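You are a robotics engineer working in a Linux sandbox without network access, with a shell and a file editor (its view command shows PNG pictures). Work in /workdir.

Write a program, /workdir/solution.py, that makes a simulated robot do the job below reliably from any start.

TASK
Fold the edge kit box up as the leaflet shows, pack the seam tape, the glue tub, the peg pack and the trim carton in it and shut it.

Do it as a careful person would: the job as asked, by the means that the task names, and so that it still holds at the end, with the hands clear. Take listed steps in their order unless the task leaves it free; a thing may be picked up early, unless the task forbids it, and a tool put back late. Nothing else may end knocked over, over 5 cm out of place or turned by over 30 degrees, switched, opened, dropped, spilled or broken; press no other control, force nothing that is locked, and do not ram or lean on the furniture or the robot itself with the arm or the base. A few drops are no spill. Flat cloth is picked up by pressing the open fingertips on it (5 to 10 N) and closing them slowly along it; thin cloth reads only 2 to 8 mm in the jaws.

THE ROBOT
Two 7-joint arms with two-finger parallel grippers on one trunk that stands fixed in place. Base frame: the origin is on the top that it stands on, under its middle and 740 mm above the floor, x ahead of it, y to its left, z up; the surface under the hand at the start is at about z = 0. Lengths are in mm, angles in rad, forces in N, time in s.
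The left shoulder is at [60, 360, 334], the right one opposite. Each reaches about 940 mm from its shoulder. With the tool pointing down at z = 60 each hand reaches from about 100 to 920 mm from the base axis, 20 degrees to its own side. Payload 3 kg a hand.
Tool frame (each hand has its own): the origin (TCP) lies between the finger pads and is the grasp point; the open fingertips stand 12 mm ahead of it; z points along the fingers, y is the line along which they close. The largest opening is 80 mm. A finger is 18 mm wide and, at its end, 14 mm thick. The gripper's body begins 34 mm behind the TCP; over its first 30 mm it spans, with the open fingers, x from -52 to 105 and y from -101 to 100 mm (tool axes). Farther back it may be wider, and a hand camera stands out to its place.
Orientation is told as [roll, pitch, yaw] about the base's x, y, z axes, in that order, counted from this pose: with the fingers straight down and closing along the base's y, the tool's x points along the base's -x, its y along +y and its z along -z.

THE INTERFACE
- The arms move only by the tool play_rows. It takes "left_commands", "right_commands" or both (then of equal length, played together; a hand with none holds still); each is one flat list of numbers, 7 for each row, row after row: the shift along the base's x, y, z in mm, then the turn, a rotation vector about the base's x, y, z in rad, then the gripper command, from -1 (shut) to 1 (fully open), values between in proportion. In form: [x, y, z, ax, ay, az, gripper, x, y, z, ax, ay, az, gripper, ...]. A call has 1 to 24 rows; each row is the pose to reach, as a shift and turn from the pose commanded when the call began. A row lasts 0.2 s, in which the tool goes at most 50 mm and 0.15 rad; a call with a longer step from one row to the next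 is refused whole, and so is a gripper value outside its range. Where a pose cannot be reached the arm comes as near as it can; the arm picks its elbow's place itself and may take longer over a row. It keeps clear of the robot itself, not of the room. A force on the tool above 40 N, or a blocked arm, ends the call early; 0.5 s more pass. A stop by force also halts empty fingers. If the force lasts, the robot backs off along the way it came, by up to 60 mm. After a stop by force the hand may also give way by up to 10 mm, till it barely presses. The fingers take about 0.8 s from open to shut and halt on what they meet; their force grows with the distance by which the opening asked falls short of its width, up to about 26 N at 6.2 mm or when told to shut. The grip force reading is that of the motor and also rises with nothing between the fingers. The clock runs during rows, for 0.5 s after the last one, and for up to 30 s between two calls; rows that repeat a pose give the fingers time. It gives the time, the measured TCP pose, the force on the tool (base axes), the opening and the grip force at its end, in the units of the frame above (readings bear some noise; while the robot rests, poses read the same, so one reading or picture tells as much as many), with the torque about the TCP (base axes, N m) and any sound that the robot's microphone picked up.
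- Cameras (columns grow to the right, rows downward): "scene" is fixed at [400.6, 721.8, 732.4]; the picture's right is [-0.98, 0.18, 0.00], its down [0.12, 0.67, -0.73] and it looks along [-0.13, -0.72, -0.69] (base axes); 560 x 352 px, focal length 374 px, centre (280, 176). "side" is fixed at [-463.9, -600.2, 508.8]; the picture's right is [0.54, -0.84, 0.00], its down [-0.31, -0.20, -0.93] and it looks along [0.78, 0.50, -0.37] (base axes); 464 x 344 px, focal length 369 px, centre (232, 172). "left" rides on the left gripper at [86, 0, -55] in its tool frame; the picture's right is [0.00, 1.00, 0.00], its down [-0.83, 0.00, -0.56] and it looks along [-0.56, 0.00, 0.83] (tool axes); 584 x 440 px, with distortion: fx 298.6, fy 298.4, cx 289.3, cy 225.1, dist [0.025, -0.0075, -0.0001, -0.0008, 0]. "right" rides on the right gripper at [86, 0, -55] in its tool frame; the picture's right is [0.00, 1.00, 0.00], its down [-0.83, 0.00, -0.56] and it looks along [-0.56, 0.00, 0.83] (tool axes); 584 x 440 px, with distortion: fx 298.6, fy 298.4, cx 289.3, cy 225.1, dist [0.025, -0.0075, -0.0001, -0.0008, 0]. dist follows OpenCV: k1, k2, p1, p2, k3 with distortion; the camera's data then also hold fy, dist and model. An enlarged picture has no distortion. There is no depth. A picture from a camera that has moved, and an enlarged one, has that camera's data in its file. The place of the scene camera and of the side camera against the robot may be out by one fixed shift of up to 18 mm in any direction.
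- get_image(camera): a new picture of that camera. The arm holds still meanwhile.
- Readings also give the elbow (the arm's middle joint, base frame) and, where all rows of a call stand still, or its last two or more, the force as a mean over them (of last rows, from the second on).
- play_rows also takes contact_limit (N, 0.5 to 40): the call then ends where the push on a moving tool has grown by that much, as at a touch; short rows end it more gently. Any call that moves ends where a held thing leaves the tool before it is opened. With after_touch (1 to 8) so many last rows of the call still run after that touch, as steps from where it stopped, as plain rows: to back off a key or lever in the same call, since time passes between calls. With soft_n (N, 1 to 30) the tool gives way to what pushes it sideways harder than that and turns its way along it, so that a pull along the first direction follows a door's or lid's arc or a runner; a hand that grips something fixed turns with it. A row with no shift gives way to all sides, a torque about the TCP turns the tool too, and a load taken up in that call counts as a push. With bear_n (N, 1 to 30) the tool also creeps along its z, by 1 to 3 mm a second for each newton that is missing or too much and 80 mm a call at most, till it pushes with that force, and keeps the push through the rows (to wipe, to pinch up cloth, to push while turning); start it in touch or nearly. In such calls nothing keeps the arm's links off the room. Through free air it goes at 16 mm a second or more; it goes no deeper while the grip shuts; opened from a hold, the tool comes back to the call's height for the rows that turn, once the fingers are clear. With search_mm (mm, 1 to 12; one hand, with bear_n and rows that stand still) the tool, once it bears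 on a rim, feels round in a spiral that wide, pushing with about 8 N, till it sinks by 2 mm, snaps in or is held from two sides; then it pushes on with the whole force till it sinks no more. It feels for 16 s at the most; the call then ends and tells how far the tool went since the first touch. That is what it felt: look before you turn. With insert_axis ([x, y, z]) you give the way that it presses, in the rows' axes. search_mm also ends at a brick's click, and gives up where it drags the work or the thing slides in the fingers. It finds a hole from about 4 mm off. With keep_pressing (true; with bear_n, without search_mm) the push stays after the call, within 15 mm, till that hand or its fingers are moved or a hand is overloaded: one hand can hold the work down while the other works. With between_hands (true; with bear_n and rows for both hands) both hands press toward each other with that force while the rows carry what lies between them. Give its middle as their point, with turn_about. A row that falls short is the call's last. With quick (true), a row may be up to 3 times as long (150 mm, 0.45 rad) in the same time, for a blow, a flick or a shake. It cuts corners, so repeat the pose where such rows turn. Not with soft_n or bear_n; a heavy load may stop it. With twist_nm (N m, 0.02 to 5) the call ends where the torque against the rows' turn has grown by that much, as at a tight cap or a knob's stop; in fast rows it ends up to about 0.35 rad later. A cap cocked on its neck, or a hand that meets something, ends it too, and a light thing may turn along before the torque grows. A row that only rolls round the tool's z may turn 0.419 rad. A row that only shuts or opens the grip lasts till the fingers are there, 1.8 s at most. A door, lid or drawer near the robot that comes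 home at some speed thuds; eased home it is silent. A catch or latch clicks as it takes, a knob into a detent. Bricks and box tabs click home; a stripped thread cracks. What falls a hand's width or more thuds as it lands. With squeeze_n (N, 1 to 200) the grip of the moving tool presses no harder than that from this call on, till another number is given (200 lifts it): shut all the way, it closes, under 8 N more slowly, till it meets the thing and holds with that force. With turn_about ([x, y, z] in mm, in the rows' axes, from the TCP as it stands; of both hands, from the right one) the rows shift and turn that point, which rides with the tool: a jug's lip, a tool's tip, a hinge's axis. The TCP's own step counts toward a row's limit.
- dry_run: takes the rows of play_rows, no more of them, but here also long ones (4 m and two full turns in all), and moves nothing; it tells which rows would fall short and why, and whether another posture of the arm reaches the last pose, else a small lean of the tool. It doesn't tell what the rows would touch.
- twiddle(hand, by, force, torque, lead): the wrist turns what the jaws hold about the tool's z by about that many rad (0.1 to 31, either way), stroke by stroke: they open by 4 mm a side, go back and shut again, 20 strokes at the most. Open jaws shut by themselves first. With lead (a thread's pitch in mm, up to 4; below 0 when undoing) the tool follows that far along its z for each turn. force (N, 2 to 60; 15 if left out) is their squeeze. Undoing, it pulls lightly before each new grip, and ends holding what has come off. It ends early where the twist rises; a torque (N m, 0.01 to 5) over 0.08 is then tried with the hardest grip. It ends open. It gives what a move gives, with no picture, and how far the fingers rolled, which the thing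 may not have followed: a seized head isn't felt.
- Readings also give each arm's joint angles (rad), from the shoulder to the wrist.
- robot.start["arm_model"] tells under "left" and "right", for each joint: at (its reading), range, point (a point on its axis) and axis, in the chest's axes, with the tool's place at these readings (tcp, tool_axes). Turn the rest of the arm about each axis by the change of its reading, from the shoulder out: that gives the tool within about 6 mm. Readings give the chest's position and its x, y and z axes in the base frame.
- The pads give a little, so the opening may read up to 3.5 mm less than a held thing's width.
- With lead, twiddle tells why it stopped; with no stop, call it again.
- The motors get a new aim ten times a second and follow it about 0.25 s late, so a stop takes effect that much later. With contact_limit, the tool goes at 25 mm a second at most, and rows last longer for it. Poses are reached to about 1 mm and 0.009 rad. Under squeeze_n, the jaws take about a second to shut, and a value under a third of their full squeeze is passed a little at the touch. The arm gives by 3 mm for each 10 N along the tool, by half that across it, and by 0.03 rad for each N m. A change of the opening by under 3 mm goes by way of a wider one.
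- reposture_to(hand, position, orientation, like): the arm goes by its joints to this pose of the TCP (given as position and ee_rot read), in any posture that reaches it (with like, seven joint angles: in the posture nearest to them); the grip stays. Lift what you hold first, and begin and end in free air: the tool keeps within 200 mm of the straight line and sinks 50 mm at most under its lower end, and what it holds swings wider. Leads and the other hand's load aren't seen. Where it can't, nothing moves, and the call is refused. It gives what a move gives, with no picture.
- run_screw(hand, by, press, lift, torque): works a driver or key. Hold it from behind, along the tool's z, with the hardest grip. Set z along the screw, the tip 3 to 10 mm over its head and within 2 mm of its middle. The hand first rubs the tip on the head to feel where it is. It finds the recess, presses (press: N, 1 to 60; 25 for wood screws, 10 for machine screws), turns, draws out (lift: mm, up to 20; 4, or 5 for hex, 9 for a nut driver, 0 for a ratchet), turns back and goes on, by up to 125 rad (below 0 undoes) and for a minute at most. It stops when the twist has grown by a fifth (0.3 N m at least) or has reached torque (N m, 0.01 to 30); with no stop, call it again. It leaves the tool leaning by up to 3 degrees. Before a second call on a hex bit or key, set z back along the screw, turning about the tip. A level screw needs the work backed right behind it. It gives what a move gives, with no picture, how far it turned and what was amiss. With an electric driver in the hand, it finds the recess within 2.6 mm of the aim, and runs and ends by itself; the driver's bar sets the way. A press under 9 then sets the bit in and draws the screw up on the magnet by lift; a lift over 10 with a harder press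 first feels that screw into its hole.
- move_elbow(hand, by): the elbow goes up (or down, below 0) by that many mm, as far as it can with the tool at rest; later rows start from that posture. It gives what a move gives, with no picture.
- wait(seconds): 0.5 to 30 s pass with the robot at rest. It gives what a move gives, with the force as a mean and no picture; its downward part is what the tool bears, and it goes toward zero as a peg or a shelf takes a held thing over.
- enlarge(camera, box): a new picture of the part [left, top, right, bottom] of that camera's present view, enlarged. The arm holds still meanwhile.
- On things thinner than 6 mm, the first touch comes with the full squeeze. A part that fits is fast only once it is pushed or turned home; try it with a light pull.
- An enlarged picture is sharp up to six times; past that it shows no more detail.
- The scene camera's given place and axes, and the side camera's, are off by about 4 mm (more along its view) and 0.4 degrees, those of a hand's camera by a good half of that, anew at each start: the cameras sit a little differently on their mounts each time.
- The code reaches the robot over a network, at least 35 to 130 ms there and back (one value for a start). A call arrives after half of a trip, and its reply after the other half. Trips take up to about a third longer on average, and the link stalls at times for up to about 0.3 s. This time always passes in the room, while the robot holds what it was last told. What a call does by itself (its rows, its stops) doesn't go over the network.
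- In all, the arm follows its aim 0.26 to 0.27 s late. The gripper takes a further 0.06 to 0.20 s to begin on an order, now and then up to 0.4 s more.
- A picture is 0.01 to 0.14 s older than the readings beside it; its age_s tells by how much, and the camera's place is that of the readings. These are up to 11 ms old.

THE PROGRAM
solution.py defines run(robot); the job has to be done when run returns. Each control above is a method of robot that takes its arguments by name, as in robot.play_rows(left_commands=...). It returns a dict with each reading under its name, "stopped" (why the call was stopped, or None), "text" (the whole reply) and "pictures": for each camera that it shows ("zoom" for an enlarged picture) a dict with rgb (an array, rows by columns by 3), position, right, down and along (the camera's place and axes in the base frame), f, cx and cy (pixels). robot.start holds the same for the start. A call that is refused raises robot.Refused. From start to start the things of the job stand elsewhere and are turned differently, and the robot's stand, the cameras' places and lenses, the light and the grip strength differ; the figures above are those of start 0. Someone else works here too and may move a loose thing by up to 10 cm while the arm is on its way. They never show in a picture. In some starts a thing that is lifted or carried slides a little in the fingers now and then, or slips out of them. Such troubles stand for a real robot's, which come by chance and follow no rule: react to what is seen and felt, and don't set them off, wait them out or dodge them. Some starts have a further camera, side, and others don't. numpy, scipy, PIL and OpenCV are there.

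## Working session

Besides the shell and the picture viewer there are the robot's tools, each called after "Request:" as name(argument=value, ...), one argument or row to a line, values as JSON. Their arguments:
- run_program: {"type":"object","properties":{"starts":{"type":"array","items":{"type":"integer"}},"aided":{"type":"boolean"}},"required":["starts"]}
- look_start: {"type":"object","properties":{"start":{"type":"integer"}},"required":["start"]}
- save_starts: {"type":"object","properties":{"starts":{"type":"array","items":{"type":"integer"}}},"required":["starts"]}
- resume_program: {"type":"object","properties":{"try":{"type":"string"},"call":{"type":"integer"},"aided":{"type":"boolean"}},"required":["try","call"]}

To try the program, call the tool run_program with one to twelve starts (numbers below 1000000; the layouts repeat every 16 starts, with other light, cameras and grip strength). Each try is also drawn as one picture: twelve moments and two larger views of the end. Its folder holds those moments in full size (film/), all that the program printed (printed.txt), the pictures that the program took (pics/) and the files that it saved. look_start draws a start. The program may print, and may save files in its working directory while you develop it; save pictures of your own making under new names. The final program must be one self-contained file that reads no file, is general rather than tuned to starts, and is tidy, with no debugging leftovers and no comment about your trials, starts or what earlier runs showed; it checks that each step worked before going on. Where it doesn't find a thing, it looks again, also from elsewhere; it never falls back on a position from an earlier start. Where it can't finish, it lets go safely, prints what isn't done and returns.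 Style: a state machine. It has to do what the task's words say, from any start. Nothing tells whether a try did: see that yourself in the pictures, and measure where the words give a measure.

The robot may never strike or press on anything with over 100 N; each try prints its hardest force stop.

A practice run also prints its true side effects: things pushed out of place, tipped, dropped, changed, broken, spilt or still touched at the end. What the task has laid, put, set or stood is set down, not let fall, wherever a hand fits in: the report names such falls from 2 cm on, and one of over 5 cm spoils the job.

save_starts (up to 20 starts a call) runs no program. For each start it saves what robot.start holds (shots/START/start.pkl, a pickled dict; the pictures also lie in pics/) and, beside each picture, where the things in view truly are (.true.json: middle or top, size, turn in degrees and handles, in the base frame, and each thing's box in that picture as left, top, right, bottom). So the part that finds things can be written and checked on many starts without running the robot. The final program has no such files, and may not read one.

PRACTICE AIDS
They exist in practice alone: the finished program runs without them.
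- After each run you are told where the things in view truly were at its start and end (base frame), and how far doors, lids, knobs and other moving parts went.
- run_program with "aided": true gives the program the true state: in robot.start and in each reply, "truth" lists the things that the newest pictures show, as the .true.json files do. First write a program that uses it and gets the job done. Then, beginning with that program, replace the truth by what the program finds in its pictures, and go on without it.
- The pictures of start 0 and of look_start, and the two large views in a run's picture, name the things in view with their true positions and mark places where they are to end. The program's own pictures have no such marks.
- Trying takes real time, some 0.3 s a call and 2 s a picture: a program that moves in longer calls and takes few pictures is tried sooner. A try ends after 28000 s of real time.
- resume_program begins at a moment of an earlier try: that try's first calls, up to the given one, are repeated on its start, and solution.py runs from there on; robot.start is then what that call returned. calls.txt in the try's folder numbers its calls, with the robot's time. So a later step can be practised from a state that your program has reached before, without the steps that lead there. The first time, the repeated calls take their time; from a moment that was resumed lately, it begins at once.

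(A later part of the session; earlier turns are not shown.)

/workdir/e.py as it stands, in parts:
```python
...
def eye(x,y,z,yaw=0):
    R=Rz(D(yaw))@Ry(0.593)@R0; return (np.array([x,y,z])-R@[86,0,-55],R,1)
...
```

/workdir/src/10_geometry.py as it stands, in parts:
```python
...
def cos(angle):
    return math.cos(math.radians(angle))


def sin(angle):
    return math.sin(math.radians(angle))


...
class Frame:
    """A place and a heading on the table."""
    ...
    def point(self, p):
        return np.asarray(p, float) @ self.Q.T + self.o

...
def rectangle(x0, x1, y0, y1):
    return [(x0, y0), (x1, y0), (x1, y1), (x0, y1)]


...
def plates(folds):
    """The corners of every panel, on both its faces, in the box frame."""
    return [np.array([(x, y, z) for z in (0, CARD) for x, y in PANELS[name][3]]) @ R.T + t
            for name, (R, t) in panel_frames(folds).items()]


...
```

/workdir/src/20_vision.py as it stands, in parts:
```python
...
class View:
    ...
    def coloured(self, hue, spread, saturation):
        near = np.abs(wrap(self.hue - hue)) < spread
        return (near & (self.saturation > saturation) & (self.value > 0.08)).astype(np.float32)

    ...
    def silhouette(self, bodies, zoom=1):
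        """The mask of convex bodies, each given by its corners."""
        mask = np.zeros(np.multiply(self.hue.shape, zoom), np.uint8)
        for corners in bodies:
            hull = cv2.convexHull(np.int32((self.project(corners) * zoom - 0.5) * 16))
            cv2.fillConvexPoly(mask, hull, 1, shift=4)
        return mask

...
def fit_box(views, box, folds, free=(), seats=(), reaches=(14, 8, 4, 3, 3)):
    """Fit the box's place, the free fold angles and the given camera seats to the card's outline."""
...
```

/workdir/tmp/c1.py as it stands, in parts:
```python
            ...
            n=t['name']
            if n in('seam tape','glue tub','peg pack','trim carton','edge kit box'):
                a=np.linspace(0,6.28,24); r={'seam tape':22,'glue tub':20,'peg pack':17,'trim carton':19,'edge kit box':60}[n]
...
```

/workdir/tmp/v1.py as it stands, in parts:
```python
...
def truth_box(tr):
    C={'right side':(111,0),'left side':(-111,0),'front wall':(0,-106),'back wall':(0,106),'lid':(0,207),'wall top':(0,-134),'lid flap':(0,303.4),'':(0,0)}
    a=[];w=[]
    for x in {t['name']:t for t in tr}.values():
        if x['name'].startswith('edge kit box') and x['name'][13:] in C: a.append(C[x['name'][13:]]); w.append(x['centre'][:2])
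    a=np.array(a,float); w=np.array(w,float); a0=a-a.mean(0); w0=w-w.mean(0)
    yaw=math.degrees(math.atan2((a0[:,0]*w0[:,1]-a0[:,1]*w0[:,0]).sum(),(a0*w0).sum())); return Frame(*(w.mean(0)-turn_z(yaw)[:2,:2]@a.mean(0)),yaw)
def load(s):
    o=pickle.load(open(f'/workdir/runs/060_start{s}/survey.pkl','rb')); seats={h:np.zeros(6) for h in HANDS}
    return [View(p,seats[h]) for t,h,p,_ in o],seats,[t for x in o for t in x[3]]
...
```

View /workdir/tmp/v.png

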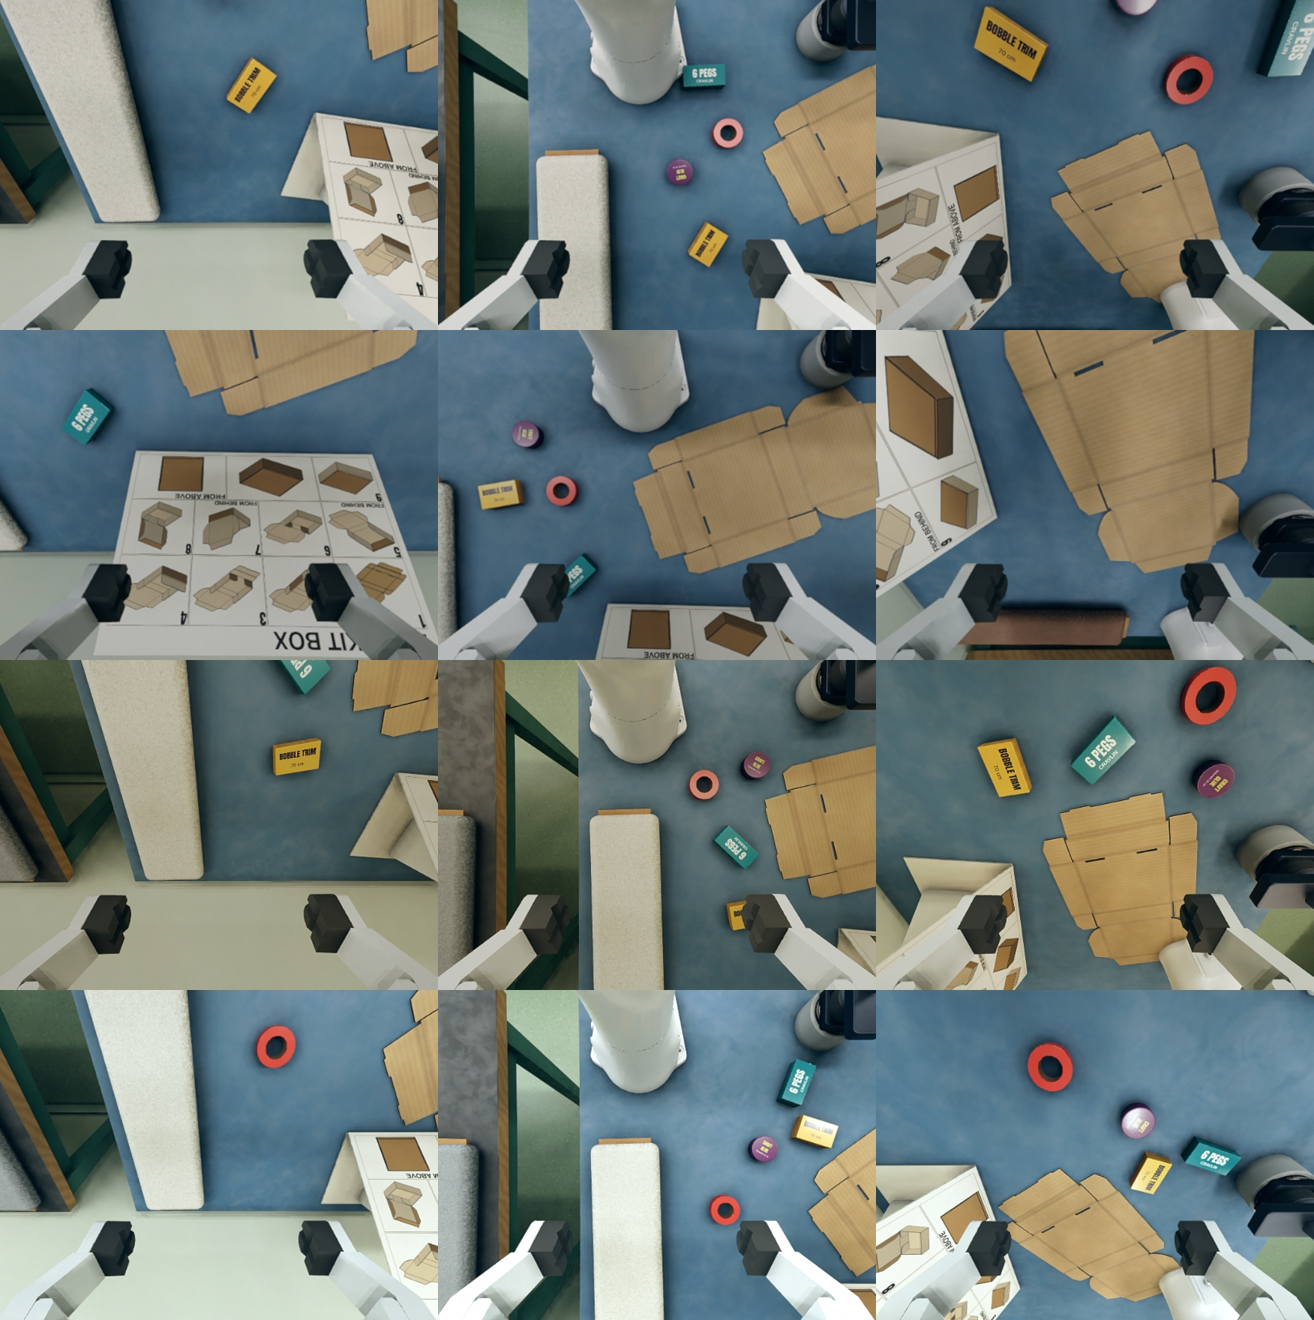

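```bash
cd /workdir; cat > tmp/v6.py <<'EOF'
import sys; sys.path.insert(0,'tmp')
from v1 import *
import PIL.Image as I
REF=np.array([0.66,1,1.3])
def body(t):
    L,W,H=t['size']; F=Frame(*t['centre'][:2],t['yaw'])
    o=[(L/2*cos(a),L/2*sin(a)) for a in range(0,360,15)] if L==W else rectangle(-L/2,L/2,-W/2,W/2)
    return F.point([(x,y,z) for x,y in o for z in(0,H)])
acc={}
for s in(0,1,2,5,7,10,14,15):
    o=pickle.load(open(f'/workdir/runs/060_start{s}/survey.pkl','rb'))
    V,seats,tr=load(s); T=truth_box(tr); items={t['name']:t for t in tr if t['name'] in('seam tape','glue tub','peg pack','trim carton')}
    f=fit_box(V,T,{},seats=list(seats.values()),reaches=(8,4,3,3))
    G={}
    for (tag,h,p,_),v in zip(o,V):
        m=v.coloured(203,35,0.06)>0; c=np.median(v.rgb[m]/v.rgb[m][:,1:2],0); G.setdefault(h,[]).append(c)
    print(s,*[np.array(G[h])[:,::2].ravel() for h in G])
    for (tag,h,p,tt),v in zip(o,V):
        rgb=v.rgb*REF/np.median(G[h],0); hsv=cv2.cvtColor(np.float32(rgb/255),cv2.COLOR_RGB2HSV)
        vis=np.ones(hsv.shape[:2],bool); vis[310:]=0
        for n,t in items.items():
            m=(cv2.erode(v.silhouette([body(t)]),np.ones((5,5),np.uint8))>0)&vis
            acc.setdefault(n,[]).append(hsv[m])
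        m=(cv2.erode(v.silhouette([T.point(plates({})[0])]),np.ones((5,5),np.uint8))>0)&vis; acc.setdefault('card',[]).append(hsv[m][::20])
        m=(v.coloured(203,35,0.06)>0)&vis; acc.setdefault('table',[]).append(hsv[m][::100])
        m=np.zeros_like(vis); m[400:430,20:50]=1; acc.setdefault('finger',[]).append(hsv[m][::10])
im=np.full((900,1440,3),255,np.uint8)
col={'seam tape':(255,0,0),'glue tub':(160,0,200),'peg pack':(0,170,120),'trim carton':(230,200,0),'card':(120,70,20),'table':(0,60,255),'finger':(100,100,100)}
for n,a in acc.items():
    a=np.vstack(a); a=a[np.random.permutation(len(a))[:9000]]
    for h,s_,v in a: cv2.circle(im,(int(4*((h+20)%360)),int(899-899*s_)),1,col[n],-1)
for h in range(0,360,20): cv2.line(im,(4*((h+20)%360),0),(4*((h+20)%360),900),(200,200,200)); cv2.putText(im,str(h),(4*((h+20)%360),12),0,0.4,(0,0,0))
I.fromarray(im).save('tmp/v.png')
EOF
python3 tmp/v6.py
```

```text
0 [0.64 1.27 0.69 1.22 0.63 1.27 0.68 1.22] [0.67 1.21 0.69 1.18 0.68 1.21 0.67 1.21]
1 [0.71 1.19 0.72 1.2  0.72 1.19 0.72 1.19] [0.69 1.2  0.7  1.2  0.69 1.21 0.68 1.22]
2 [0.77 1.12 0.82 1.1  0.81 1.1  0.81 1.1 ] [0.84 1.09 0.86 1.08 0.85 1.08 0.84 1.08]
5 [0.71 1.15 0.74 1.13 0.74 1.13 0.72 1.14] [0.67 1.17 0.75 1.15 0.7  1.17 0.69 1.17]
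7 [0.69 1.17 0.72 1.15 0.71 1.15 0.71 1.15] [0.71 1.16 0.73 1.15 0.73 1.16 0.72 1.16]
10 [0.7  1.16 0.71 1.16 0.72 1.15 0.7  1.16] [0.69 1.17 0.72 1.16 0.72 1.17 0.71 1.17]
14 [0.78 1.04 0.81 1.03 0.81 1.02 0.79 1.03] [0.76 1.04 0.79 1.03 0.79 1.03 0.78 1.03]
15 [0.65 1.23 0.68 1.21 0.68 1.22 0.69 1.21] [0.67 1.2  0.69 1.19 0.69 1.21 0.67 1.22]
```

View /workdir/tmp/v.png

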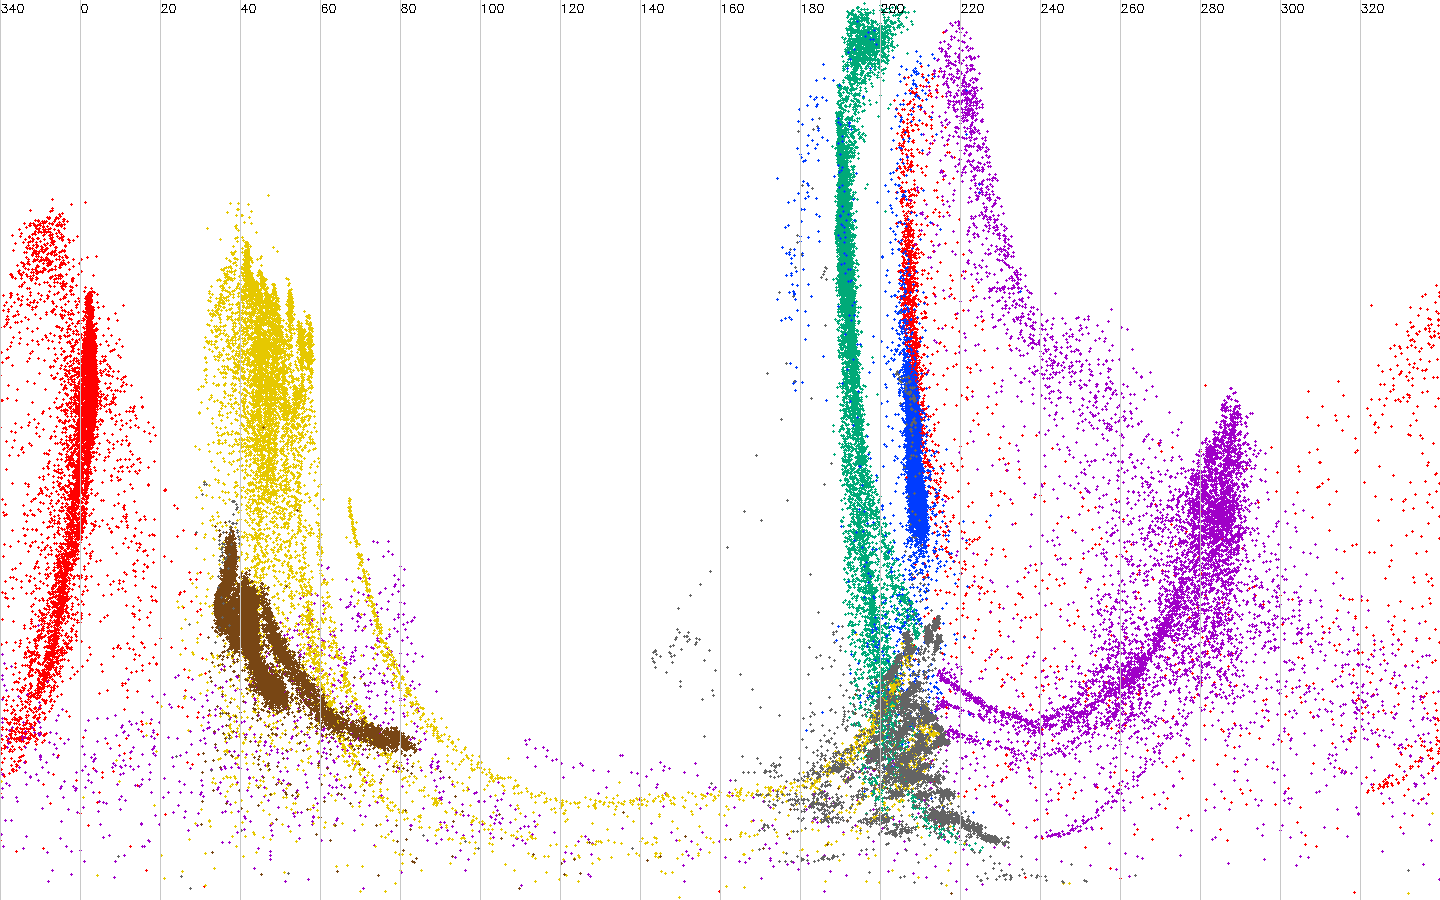

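```bash
cd /workdir; tail -n 45 runs/060_start0/solution.py | cut -c1-260; for s in 0 2 5 7 10; do echo == $s; cut -c1-330 runs/060_start$s/log.txt | grep -v "^ *NOTE" | head -24; done
```

```text
    Rp=lambda y,z:put(X,(0,y,z),X.R(90,41,-90),(8.5,0,12))+(0.5,)
    b.still('right',3,g=-0.3); b.play(right=[X.tip(86.5,-72,75,X.R(90,28,-90)),Rp(-84,80),Rp(-79,60)],step=20); rep(b,X,'holder off')
    b.move('right',*Rp(-79,46),contact_limit=3,step=2); b.still('right',4,bear_n=12,keep_pressing=True,insert_axis=DOWN); rep(b,X,'standing')
    for t in(50,60,68,72,76,80,83): b.play(left=[cn(90,t,s,28)],step=4); rep(b,X,f'swing {t}')
    b.sync('right'); b.play(right=[(b.p['right']+X.Q@[0,-4,12],b.R['right']),Rp(-125,90)],step=6); look(b,'right'); rep(b,X,'right off')
    b.play(left=[cn(90,87,s,28),cn(90,89.5,s,28)],step=2); rep(b,X,'down')
    b.still('left',8,bear_n=10,insert_axis=DOWN); rep(b,X,'pressed'); wait(b,4)
    b.sync('left')
    for dz in(3,3,4,10): b.play(left=[(b.p['left']+[0,0,dz],b.R['left'])],step=2); wait(b,1); rep(b,X,'easing',['left'])
    b.play(left=[(b.p['left']+X.Q@[0,40,130],b.R['left'])],step=25); look(b,'left'); rep(b,X,'off')
    for k in range(2): wait(b,20); rep(b,X,'later')
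def tuck_lid(b,X,ps=51,s=94,xl=-15,xr=20,ll=22,lr=30):
    cn=lambda be:behind(X,*chain(90,be,s),ll,w=40,x=xl)
    Rp=lambda y,z:put(X,(xr,y,z),X.R(90,lr,-90),(-8.5,0,12))+(-0.5,)
    F=lambda be,ps,r=26:Rp(*chain(90,be,152.9,ps,r))
    p=F(66,ps); b.play(left=[cn(66)],step=4); b.play(right=[(p[0]+X.Q@[0,-12,14],)+p[1:]],step=20); rep(b,X,'near')
    for be,ps,r in((66,ps,26),(67,70,26),(68,88,26),(69,105,26),(73,105,24),(77,102,20),(81,98,11)):
        b.play(left=[cn(be)],right=[F(be,ps,r)],step=3); rep(b,X,f'flap {be} {ps}')
    b.play(right=[(b.p['right']+X.Q@[0,-10,3],b.R['right']),Rp(-125,95)],step=10); look(b,'right'); rep(b,X,'right off')
    b.play(left=[cn(86),cn(91)],step=2); rep(b,X,'down')
    b.still('left',8,bear_n=8,insert_axis=DOWN); rep(b,X,'pressed'); wait(b,4)
    b.sync('left')
    for dz in(3,2,3,10): b.play(left=[(b.p['left']+[0,0,dz],b.R['left'])],step=2); wait(b,1); rep(b,X,'easing',['left'])
    b.play(left=[(b.p['left']+X.Q@[0,60,130],b.R['left'])],step=25); look(b,'left'); rep(b,X,'off')
    for k in range(4): wait(b,20); rep(b,X,f'later {angles(b.last)}')
import pickle
def eye(x,y,z,yaw=0):
    R=Rz(D(yaw))@Ry(0.593)@R0; return (np.array([x,y,z])-R@[86,0,-55],R,1)
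def run(robot):
    b=B(robot); STRICT[0]=False; out=[]
    def snap(tag):
        for h in HANDS:
            r=robot.get_image(camera=h); out.append((tag,h,r['pictures'][h],r['truth']))
        log(tag,b.last['clock'],time.time()-T00,b.last['left_joint angles'],b.last['right_joint angles'])
    b.play(**{h:[([*b.p[h][:2],max(320,b.p[h][2])],R0,1),([400,y,330],R0,1)] for h,y in(('left',150),('right',-280))}); snap('C')
    b.play(left=[eye(260,20,450)],right=[eye(260,-330,450)]); snap('A2')
    b.play(left=[eye(260,310,420)],right=[eye(260,-30,420)]); snap('A1')
    b.play(left=[([310,170,260],Rz(D(-90))@R0)],right=[([310,-170,260],Rz(D(90))@R0)],ang=0.14); snap('B')
    pickle.dump(out,open('survey.pkl','wb'))
    T={t['name']:t for o in out for t in o[3]}
    for n in('seam tape','glue tub','peg pack','trim carton'):
        if n in T and T[n]['centre'][0]<130:
            for h in HANDS:
                c=np.array(T[n]['centre']); ws=[([c[0],c[1],120],b.R[h],1),(c,b.R[h],1)]; t=time.time()
                r=robot.dry_run(**{h+'_commands':b.rows(h,ws)}); log(n,c,h,round(time.time()-t,1),{k:v for k,v in r.items() if k not in('truth','pictures')})
== 0
C 3.2 5.56875467300415 [0.515, -0.45, 0.037, 2.536, 0.017, 1.054, 0.538] [-0.159, -0.665, 0.36, 2.662, 0.243, 1.124, 0.023]
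A2 6.2 10.08383059501648 [0.654, -0.159, 0.103, 2.176, 0.405, 1.58, 0.66] [-0.194, -0.59, 0.237, 2.524, 0.117, 1.791, -0.047]
A1 9.9 15.305298089981079 [0.393, -0.564, -0.23, 2.588, 0.007, 1.682, 0.232] [0.005, -0.199, 0.709, 2.238, 0.485, 1.56, 0.539]
B 14.3 20.093789100646973 [0.853, -0.677, -0.22, 2.883, -0.175, 0.929, -0.782] [0.304, -0.703, 0.374, 2.876, 0.293, 0.951, -1.152]
peg pack [  83. -235.   11.] left 0.7 {'stopped': None, 'text': 'left hand would fall short: row 1, 2 (row 1: the arm would meet the other arm; short by 233.0 mm and 0.0 rad; no clear posture reaches the last pose from here)', 'left hand would fall short': 'row 1, 2 (row 1: the arm would meet the other arm; short by 233.0 mm and
peg pack [  83. -235.   11.] right 0.4 {'stopped': None, 'text': 'right hand would fall short: row 1, 2 (row 1: joint 2, 4 at its end (1 is at the shoulder); short by 178.0 mm and 0.0 rad; no clear posture reaches the last pose from here)', 'right hand would fall short': 'row 1, 2 (row 1: joint 2, 4 at its end (1 is at the shoul
== 2
C 3.4 5.014072418212891 [0.478, -0.452, 0.072, 2.536, 0.037, 1.056, 0.525] [-0.185, -0.677, 0.386, 2.663, 0.262, 1.131, 0.007]
A2 6.1 8.789642572402954 [0.614, -0.159, 0.14, 2.176, 0.408, 1.585, 0.658] [-0.222, -0.597, 0.264, 2.529, 0.122, 1.789, -0.059]
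A1 9.6 13.316467046737671 [0.36, -0.559, -0.201, 2.587, 0.016, 1.684, 0.22] [-0.024, -0.206, 0.738, 2.239, 0.49, 1.562, 0.534]
B 13.7 17.823892831802368 [0.829, -0.674, -0.192, 2.882, -0.155, 0.929, -0.801] [0.264, -0.712, 0.417, 2.873, 0.326, 0.965, -1.175]
glue tub [  84. -198.   12.] left 0.5 {'stopped': None, 'text': 'left hand would fall short: row 1, 2 (row 1: the arm would meet the other arm; short by 190.0 mm and 0.0 rad; another posture of the arm reaches the last pose)', 'left hand would fall short': 'row 1, 2 (row 1: the arm would meet the other arm; short by 190.0 mm and
glue tub [  84. -198.   12.] right 0.4 {'stopped': None, 'text': 'right hand would fall short: row 1, 2 (row 1: joint 2, 4 at its end (1 is at the shoulder); short by 162.0 mm and 0.0 rad; no clear posture reaches the last pose from here)', 'right hand would fall short': 'row 1, 2 (row 1: joint 2, 4 at its end (1 is at the shoul
== 5
C 3.2 5.629985332489014 [0.37, -0.457, 0.171, 2.534, 0.086, 1.059, 0.482] [0.033, -0.635, 0.185, 2.669, 0.122, 1.103, 0.127]
A2 6.3 10.513627290725708 [0.503, -0.166, 0.246, 2.176, 0.422, 1.588, 0.641] [-0.003, -0.581, 0.072, 2.531, 0.07, 1.778, 0.04]
A1 10.1 15.619821786880493 [0.236, -0.55, -0.091, 2.587, 0.049, 1.684, 0.162] [0.241, -0.175, 0.489, 2.244, 0.452, 1.534, 0.574]
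B 14.5 20.6941020488739 [0.73, -0.665, -0.084, 2.885, -0.068, 0.918, -0.866] [0.442, -0.679, 0.227, 2.882, 0.176, 0.937, -1.058]
glue tub [  91. -244.   12.] left 0.7 {'stopped': None, 'text': 'left hand would fall short: row 1, 2 (row 1: the arm would meet the other arm; short by 228.0 mm and 0.0 rad; no clear posture reaches the last pose from here)', 'left hand would fall short': 'row 1, 2 (row 1: the arm would meet the other arm; short by 228.0 mm and
glue tub [  91. -244.   12.] right 0.3 {'stopped': None, 'text': 'right hand would fall short: row 1, 2 (row 1: joint 2, 4 at its end (1 is at the shoulder); short by 176.0 mm and 0.0 rad; no clear posture reaches the last pose from here)', 'right hand would fall short': 'row 1, 2 (row 1: joint 2, 4 at its end (1 is at the shoul
== 7
C 2.8 4.5635809898376465 [0.319, -0.464, 0.218, 2.539, 0.112, 1.059, 0.461] [0.215, -0.627, 0.012, 2.669, 0.009, 1.098, 0.222]
A2 5.5 8.945364952087402 [0.45, -0.162, 0.295, 2.173, 0.431, 1.593, 0.635] [0.182, -0.578, -0.087, 2.531, 0.023, 1.772, 0.12]
A1 8.9 12.909076929092407 [0.194, -0.548, -0.052, 2.583, 0.063, 1.691, 0.145] [0.431, -0.162, 0.309, 2.246, 0.428, 1.524, 0.6]
B 12.9 17.38987946510315 [0.677, -0.658, -0.03, 2.883, -0.021, 0.922, -0.906] [0.578, -0.67, 0.073, 2.887, 0.063, 0.92, -0.97]
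peg pack [118. -54.  11.] left 0.4 {'stopped': None, 'text': "left hand would fall short: row 2 (row 2: the arm would meet the robot's body; short by 6.0 mm and 0.0 rad; no clear posture reaches the last pose from here; it does with the tool turned by [0.0, 0.262, 0.0] rad about the base axes)", 'left hand would fall short': "ro
peg pack [118. -54.  11.] right 0.4 {'stopped': None, 'text': "right hand would fall short: row 2 (row 2: the arm would meet the robot's body; short by 6.0 mm and 0.0 rad; no clear posture reaches the last pose from here; it does with the tool turned by [-0.192, 0.192, 0.0] rad about the base axes)", 'right hand would fall short
== 10
C 2.8 4.559509992599487 [0.421, -0.457, 0.124, 2.539, 0.063, 1.058, 0.501] [0.091, -0.632, 0.129, 2.67, 0.086, 1.101, 0.157]
A2 5.7 9.598829746246338 [0.555, -0.164, 0.195, 2.178, 0.421, 1.585, 0.646] [0.058, -0.571, 0.024, 2.527, 0.054, 1.78, 0.068]
A1 9.4 14.658633947372437 [0.304, -0.553, -0.152, 2.588, 0.033, 1.684, 0.19] [0.304, -0.164, 0.429, 2.243, 0.442, 1.538, 0.585]
B 13.7 21.09244465827942 [0.784, -0.67, -0.147, 2.885, -0.11, 0.923, -0.833] [0.497, -0.672, 0.164, 2.883, 0.129, 0.927, -1.021]
seam tape [  43. -121.   10.] left 0.5 {'stopped': None, 'text': "left hand would fall short: row 1, 2 (row 1: the arm would meet the robot's body; short by 91.0 mm and 0.0 rad; no clear posture reaches the last pose from here; it does with the tool turned by [0.0, 0.262, 0.0] rad about the base axes)", 'left hand would fall sho
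seam tape [  43. -121.   10.] right 0.3 {'stopped': None, 'text': 'right hand would fall short: row 1, 2 (row 1: joint 2, 4 at its end (1 is at the shoulder); short by 158.0 mm and 0.0 rad; another posture of the arm reaches the last pose)', 'right hand would fall short': 'row 1, 2 (row 1: joint 2, 4 at its end (1 is at the shou
trim carton [   3. -223.   10.] left 0.5 {'stopped': None, 'text': 'left hand would fall short: row 1, 2 (row 1: the arm would meet the other arm; short by 56.0 mm and 0.0 rad; no clear posture reaches the last pose from here; it does with the tool turned by [-0.262, 0.0, 0.0] rad about the base axes)', 'left hand would fall sho
trim carton [   3. -223.   10.] right 0.3 {'stopped': None, 'text': 'right hand would fall short: row 1, 2 (row 1: joint 2, 4 at its end (1 is at the shoulder); short by 240.0 mm and 0.0 rad; no clear posture reaches the last pose from here)', 'right hand would fall short': 'row 1, 2 (row 1: joint 2, 4 at its end (1 is at the sh
```

```bash
cd /workdir; cat > tmp/pk.py <<'EOF'
import numpy as np, math, sys
from scipy.optimize import minimize
W=[54,50,40,45]; Ln=[54,50,80,70]
def rectpts(c,a,hx,hy,n=5):
    t=np.linspace(-1,1,n); P=np.vstack([np.c_[t*hx,np.full(n,s*hy)] for s in(-1,1)]+[np.c_[np.full(n,s*hx),t*hy] for s in(-1,1)])
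    R=np.array([[math.cos(a),-math.sin(a)],[math.sin(a),math.cos(a)]]); return P@R.T+c
def sdf(k,z,P):
    c=z[:2]; a=z[2]
    if k<2: return np.linalg.norm(P-c,axis=1)-W[k]/2
    R=np.array([[math.cos(a),-math.sin(a)],[math.sin(a),math.cos(a)]]); q=np.abs((P-c)@R)-[Ln[k]/2,W[k]/2]
    return np.linalg.norm(np.maximum(q,0),axis=1)+np.minimum(q.max(1),0)
def outl(k,z):
    if k<2: t=np.linspace(0,6.283,24,endpoint=False); return z[:2]+W[k]/2*np.c_[np.cos(t),np.sin(t)]
    return rectpts(z[:2],z[2],Ln[k]/2,W[k]/2,9)
def cons(x):
    Z=x[:12].reshape(4,3); o=[]
    for k,z in enumerate(Z):
        P=outl(k,z); o+=[80-np.abs(P[:,0]).max(),P[:,1].min()+68,77-P[:,1].max()]
        F=rectpts(z[:2],z[2],10,W[k]/2+28.4,2); o+=list(85-np.abs(F[:,0]))+list(F[:,1]+73)+list(77-F[:,1])
        T=rectpts(z[:2],z[2],8.5,W[k]/2+15,7)
        B=rectpts(z[:2],z[2],20,102,2); o+=list(LIDY-B[:,1])
        for j in range(k): o+=[min(sdf(j,Z[j],P).min(),sdf(k,z,outl(j,Z[j])).min()),sdf(j,Z[j],T).min()]
    return np.array(o)-x[12]
LIDY=float(sys.argv[1])
rng=np.random.default_rng(0); res=[]
import time; t=time.time()
while time.time()-t<100:
    x=np.r_[np.c_[rng.uniform(-50,50,(4,2)),rng.uniform(0,3.14,4)].ravel(),-20]
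    r=minimize(lambda x:-x[12],x,jac=lambda x:-np.eye(13)[12],constraints=[{'type':'ineq','fun':cons}],method='SLSQP',options={'maxiter':60})
    g=(cons(r.x)+r.x[12]).min(); res.append((g,r.x))
res.sort(key=lambda t:-t[0]); print(len(res))
for g,x in res[:6]: print(round(g,1),[(round(a),round(b),round(math.degrees(c)%180)) for a,b,c in x[:12].reshape(4,3)])
EOF
OMP_NUM_THREADS=1 python3 tmp/pk.py 125 & OMP_NUM_THREADS=1 python3 tmp/pk.py 200 > tmp/pk2.txt; wait; cat tmp/pk2.txt
```

```text
144
2.3 [(51, -15, 0), (33, 36, 125), (-27, -20, 180), (-32, 37, 90)]
2.3 [(-51, -3, 172), (-29, 47, 110), (38, 31, 126), (6, -27, 100)]
2.2 [(-33, 32, 128), (-53, -18, 23), (35, 33, 136), (11, -26, 106)]
1.0 [(29, 49, 90), (-31, -42, 67), (29, -14, 23), (-39, 34, 49)]
0.9 [(-28, 33, 75), (30, 51, 73), (39, -10, 180), (-38, -27, 137)]
0.8 [(27, 36, 99), (-54, 22, 0), (-21, -23, 71), (38, -27, 42)]
144
2.5 [(29, -35, 118), (-27, 50, 94), (-35, -21, 119), (28, 27, 34)]
2.3 [(-51, -3, 172), (-29, 47, 110), (38, 31, 126), (6, -27, 100)]
2.2 [(-33, 32, 129), (-53, -18, 23), (35, 33, 136), (11, -26, 106)]
1.2 [(-29, -40, 66), (-54, 7, 157), (-3, 34, 85), (32, -27, 73)]
1.1 [(42, -12, 3), (31, 42, 90), (-26, -23, 2), (-33, 34, 90)]
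0.9 [(-28, 33, 74), (30, 51, 73), (39, -10, 180), (-38, -27, 137)]
```

```bash
cd /workdir; sed -e 's/80-np.abs(P/77-np.abs(P/; s/F=rectpts(z\[:2\],z\[2\],10,W\[k\]\/2+28.4,2); o+=/F=rectpts(z[:2],z[2],10,W[k]\/2+28.4,2)*(k>=FREE); o+=/; s/B=rectpts(z\[:2\],z\[2\],20,102,2);/B=rectpts(z[:2],z[2],20,102,2)*(k>=FREE);/; s/^LIDY=.*/LIDY=130; FREE=int(sys.argv[1])/; s/<100:/<60:/' tmp/pk.py > tmp/pk3.py; OMP_NUM_THREADS=1 python3 tmp/pk3.py 1 & OMP_NUM_THREADS=1 python3 tmp/pk3.py 2 > tmp/pk2.txt; wait; cat tmp/pk2.txt
```

```text
84
2.7 [(44, -38, 120), (-34, 34, 127), (-30, -24, 149), (31, 36, 90)]
2.0 [(-48, 48, 129), (50, -19, 153), (21, 30, 66), (-31, -26, 106)]
1.9 [(-48, 0, 150), (-28, 50, 100), (37, 31, 122), (6, -29, 95)]
1.4 [(-35, 33, 101), (-51, -18, 27), (33, 34, 137), (12, -27, 107)]
1.1 [(41, 49, 148), (-30, -42, 90), (27, -9, 23), (-37, 27, 54)]
1.1 [(42, -12, 3), (31, 42, 90), (-26, -23, 2), (-33, 34, 90)]
84
6.1 [(44, 44, 148), (-46, -37, 72), (26, -18, 18), (-29, 29, 62)]
4.9 [(-35, 45, 129), (47, -38, 162), (33, 28, 55), (-28, -24, 101)]
3.9 [(43, -13, 3), (37, 43, 101), (-28, -21, 180), (-30, 38, 90)]
1.9 [(-48, 0, 150), (-28, 50, 112), (37, 31, 122), (6, -29, 95)]
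-0.5 [(30, -41, 58), (52, 17, 104), (-11, 35, 43), (-37, -28, 133)]
-0.6 [(-51, 51, 78), (53, 53, 100), (9, 20, 162), (-36, -29, 41)]
```

```bash
cd /workdir
sed -i 's/REF=np.array(\[0.66,1,1.3\])/REF=np.array([0.74,1,1.13])/; s/    print(s,\*/    0 and print(s,*/' tmp/v6.py; python3 tmp/v6.py
```

```text
(no output)
```

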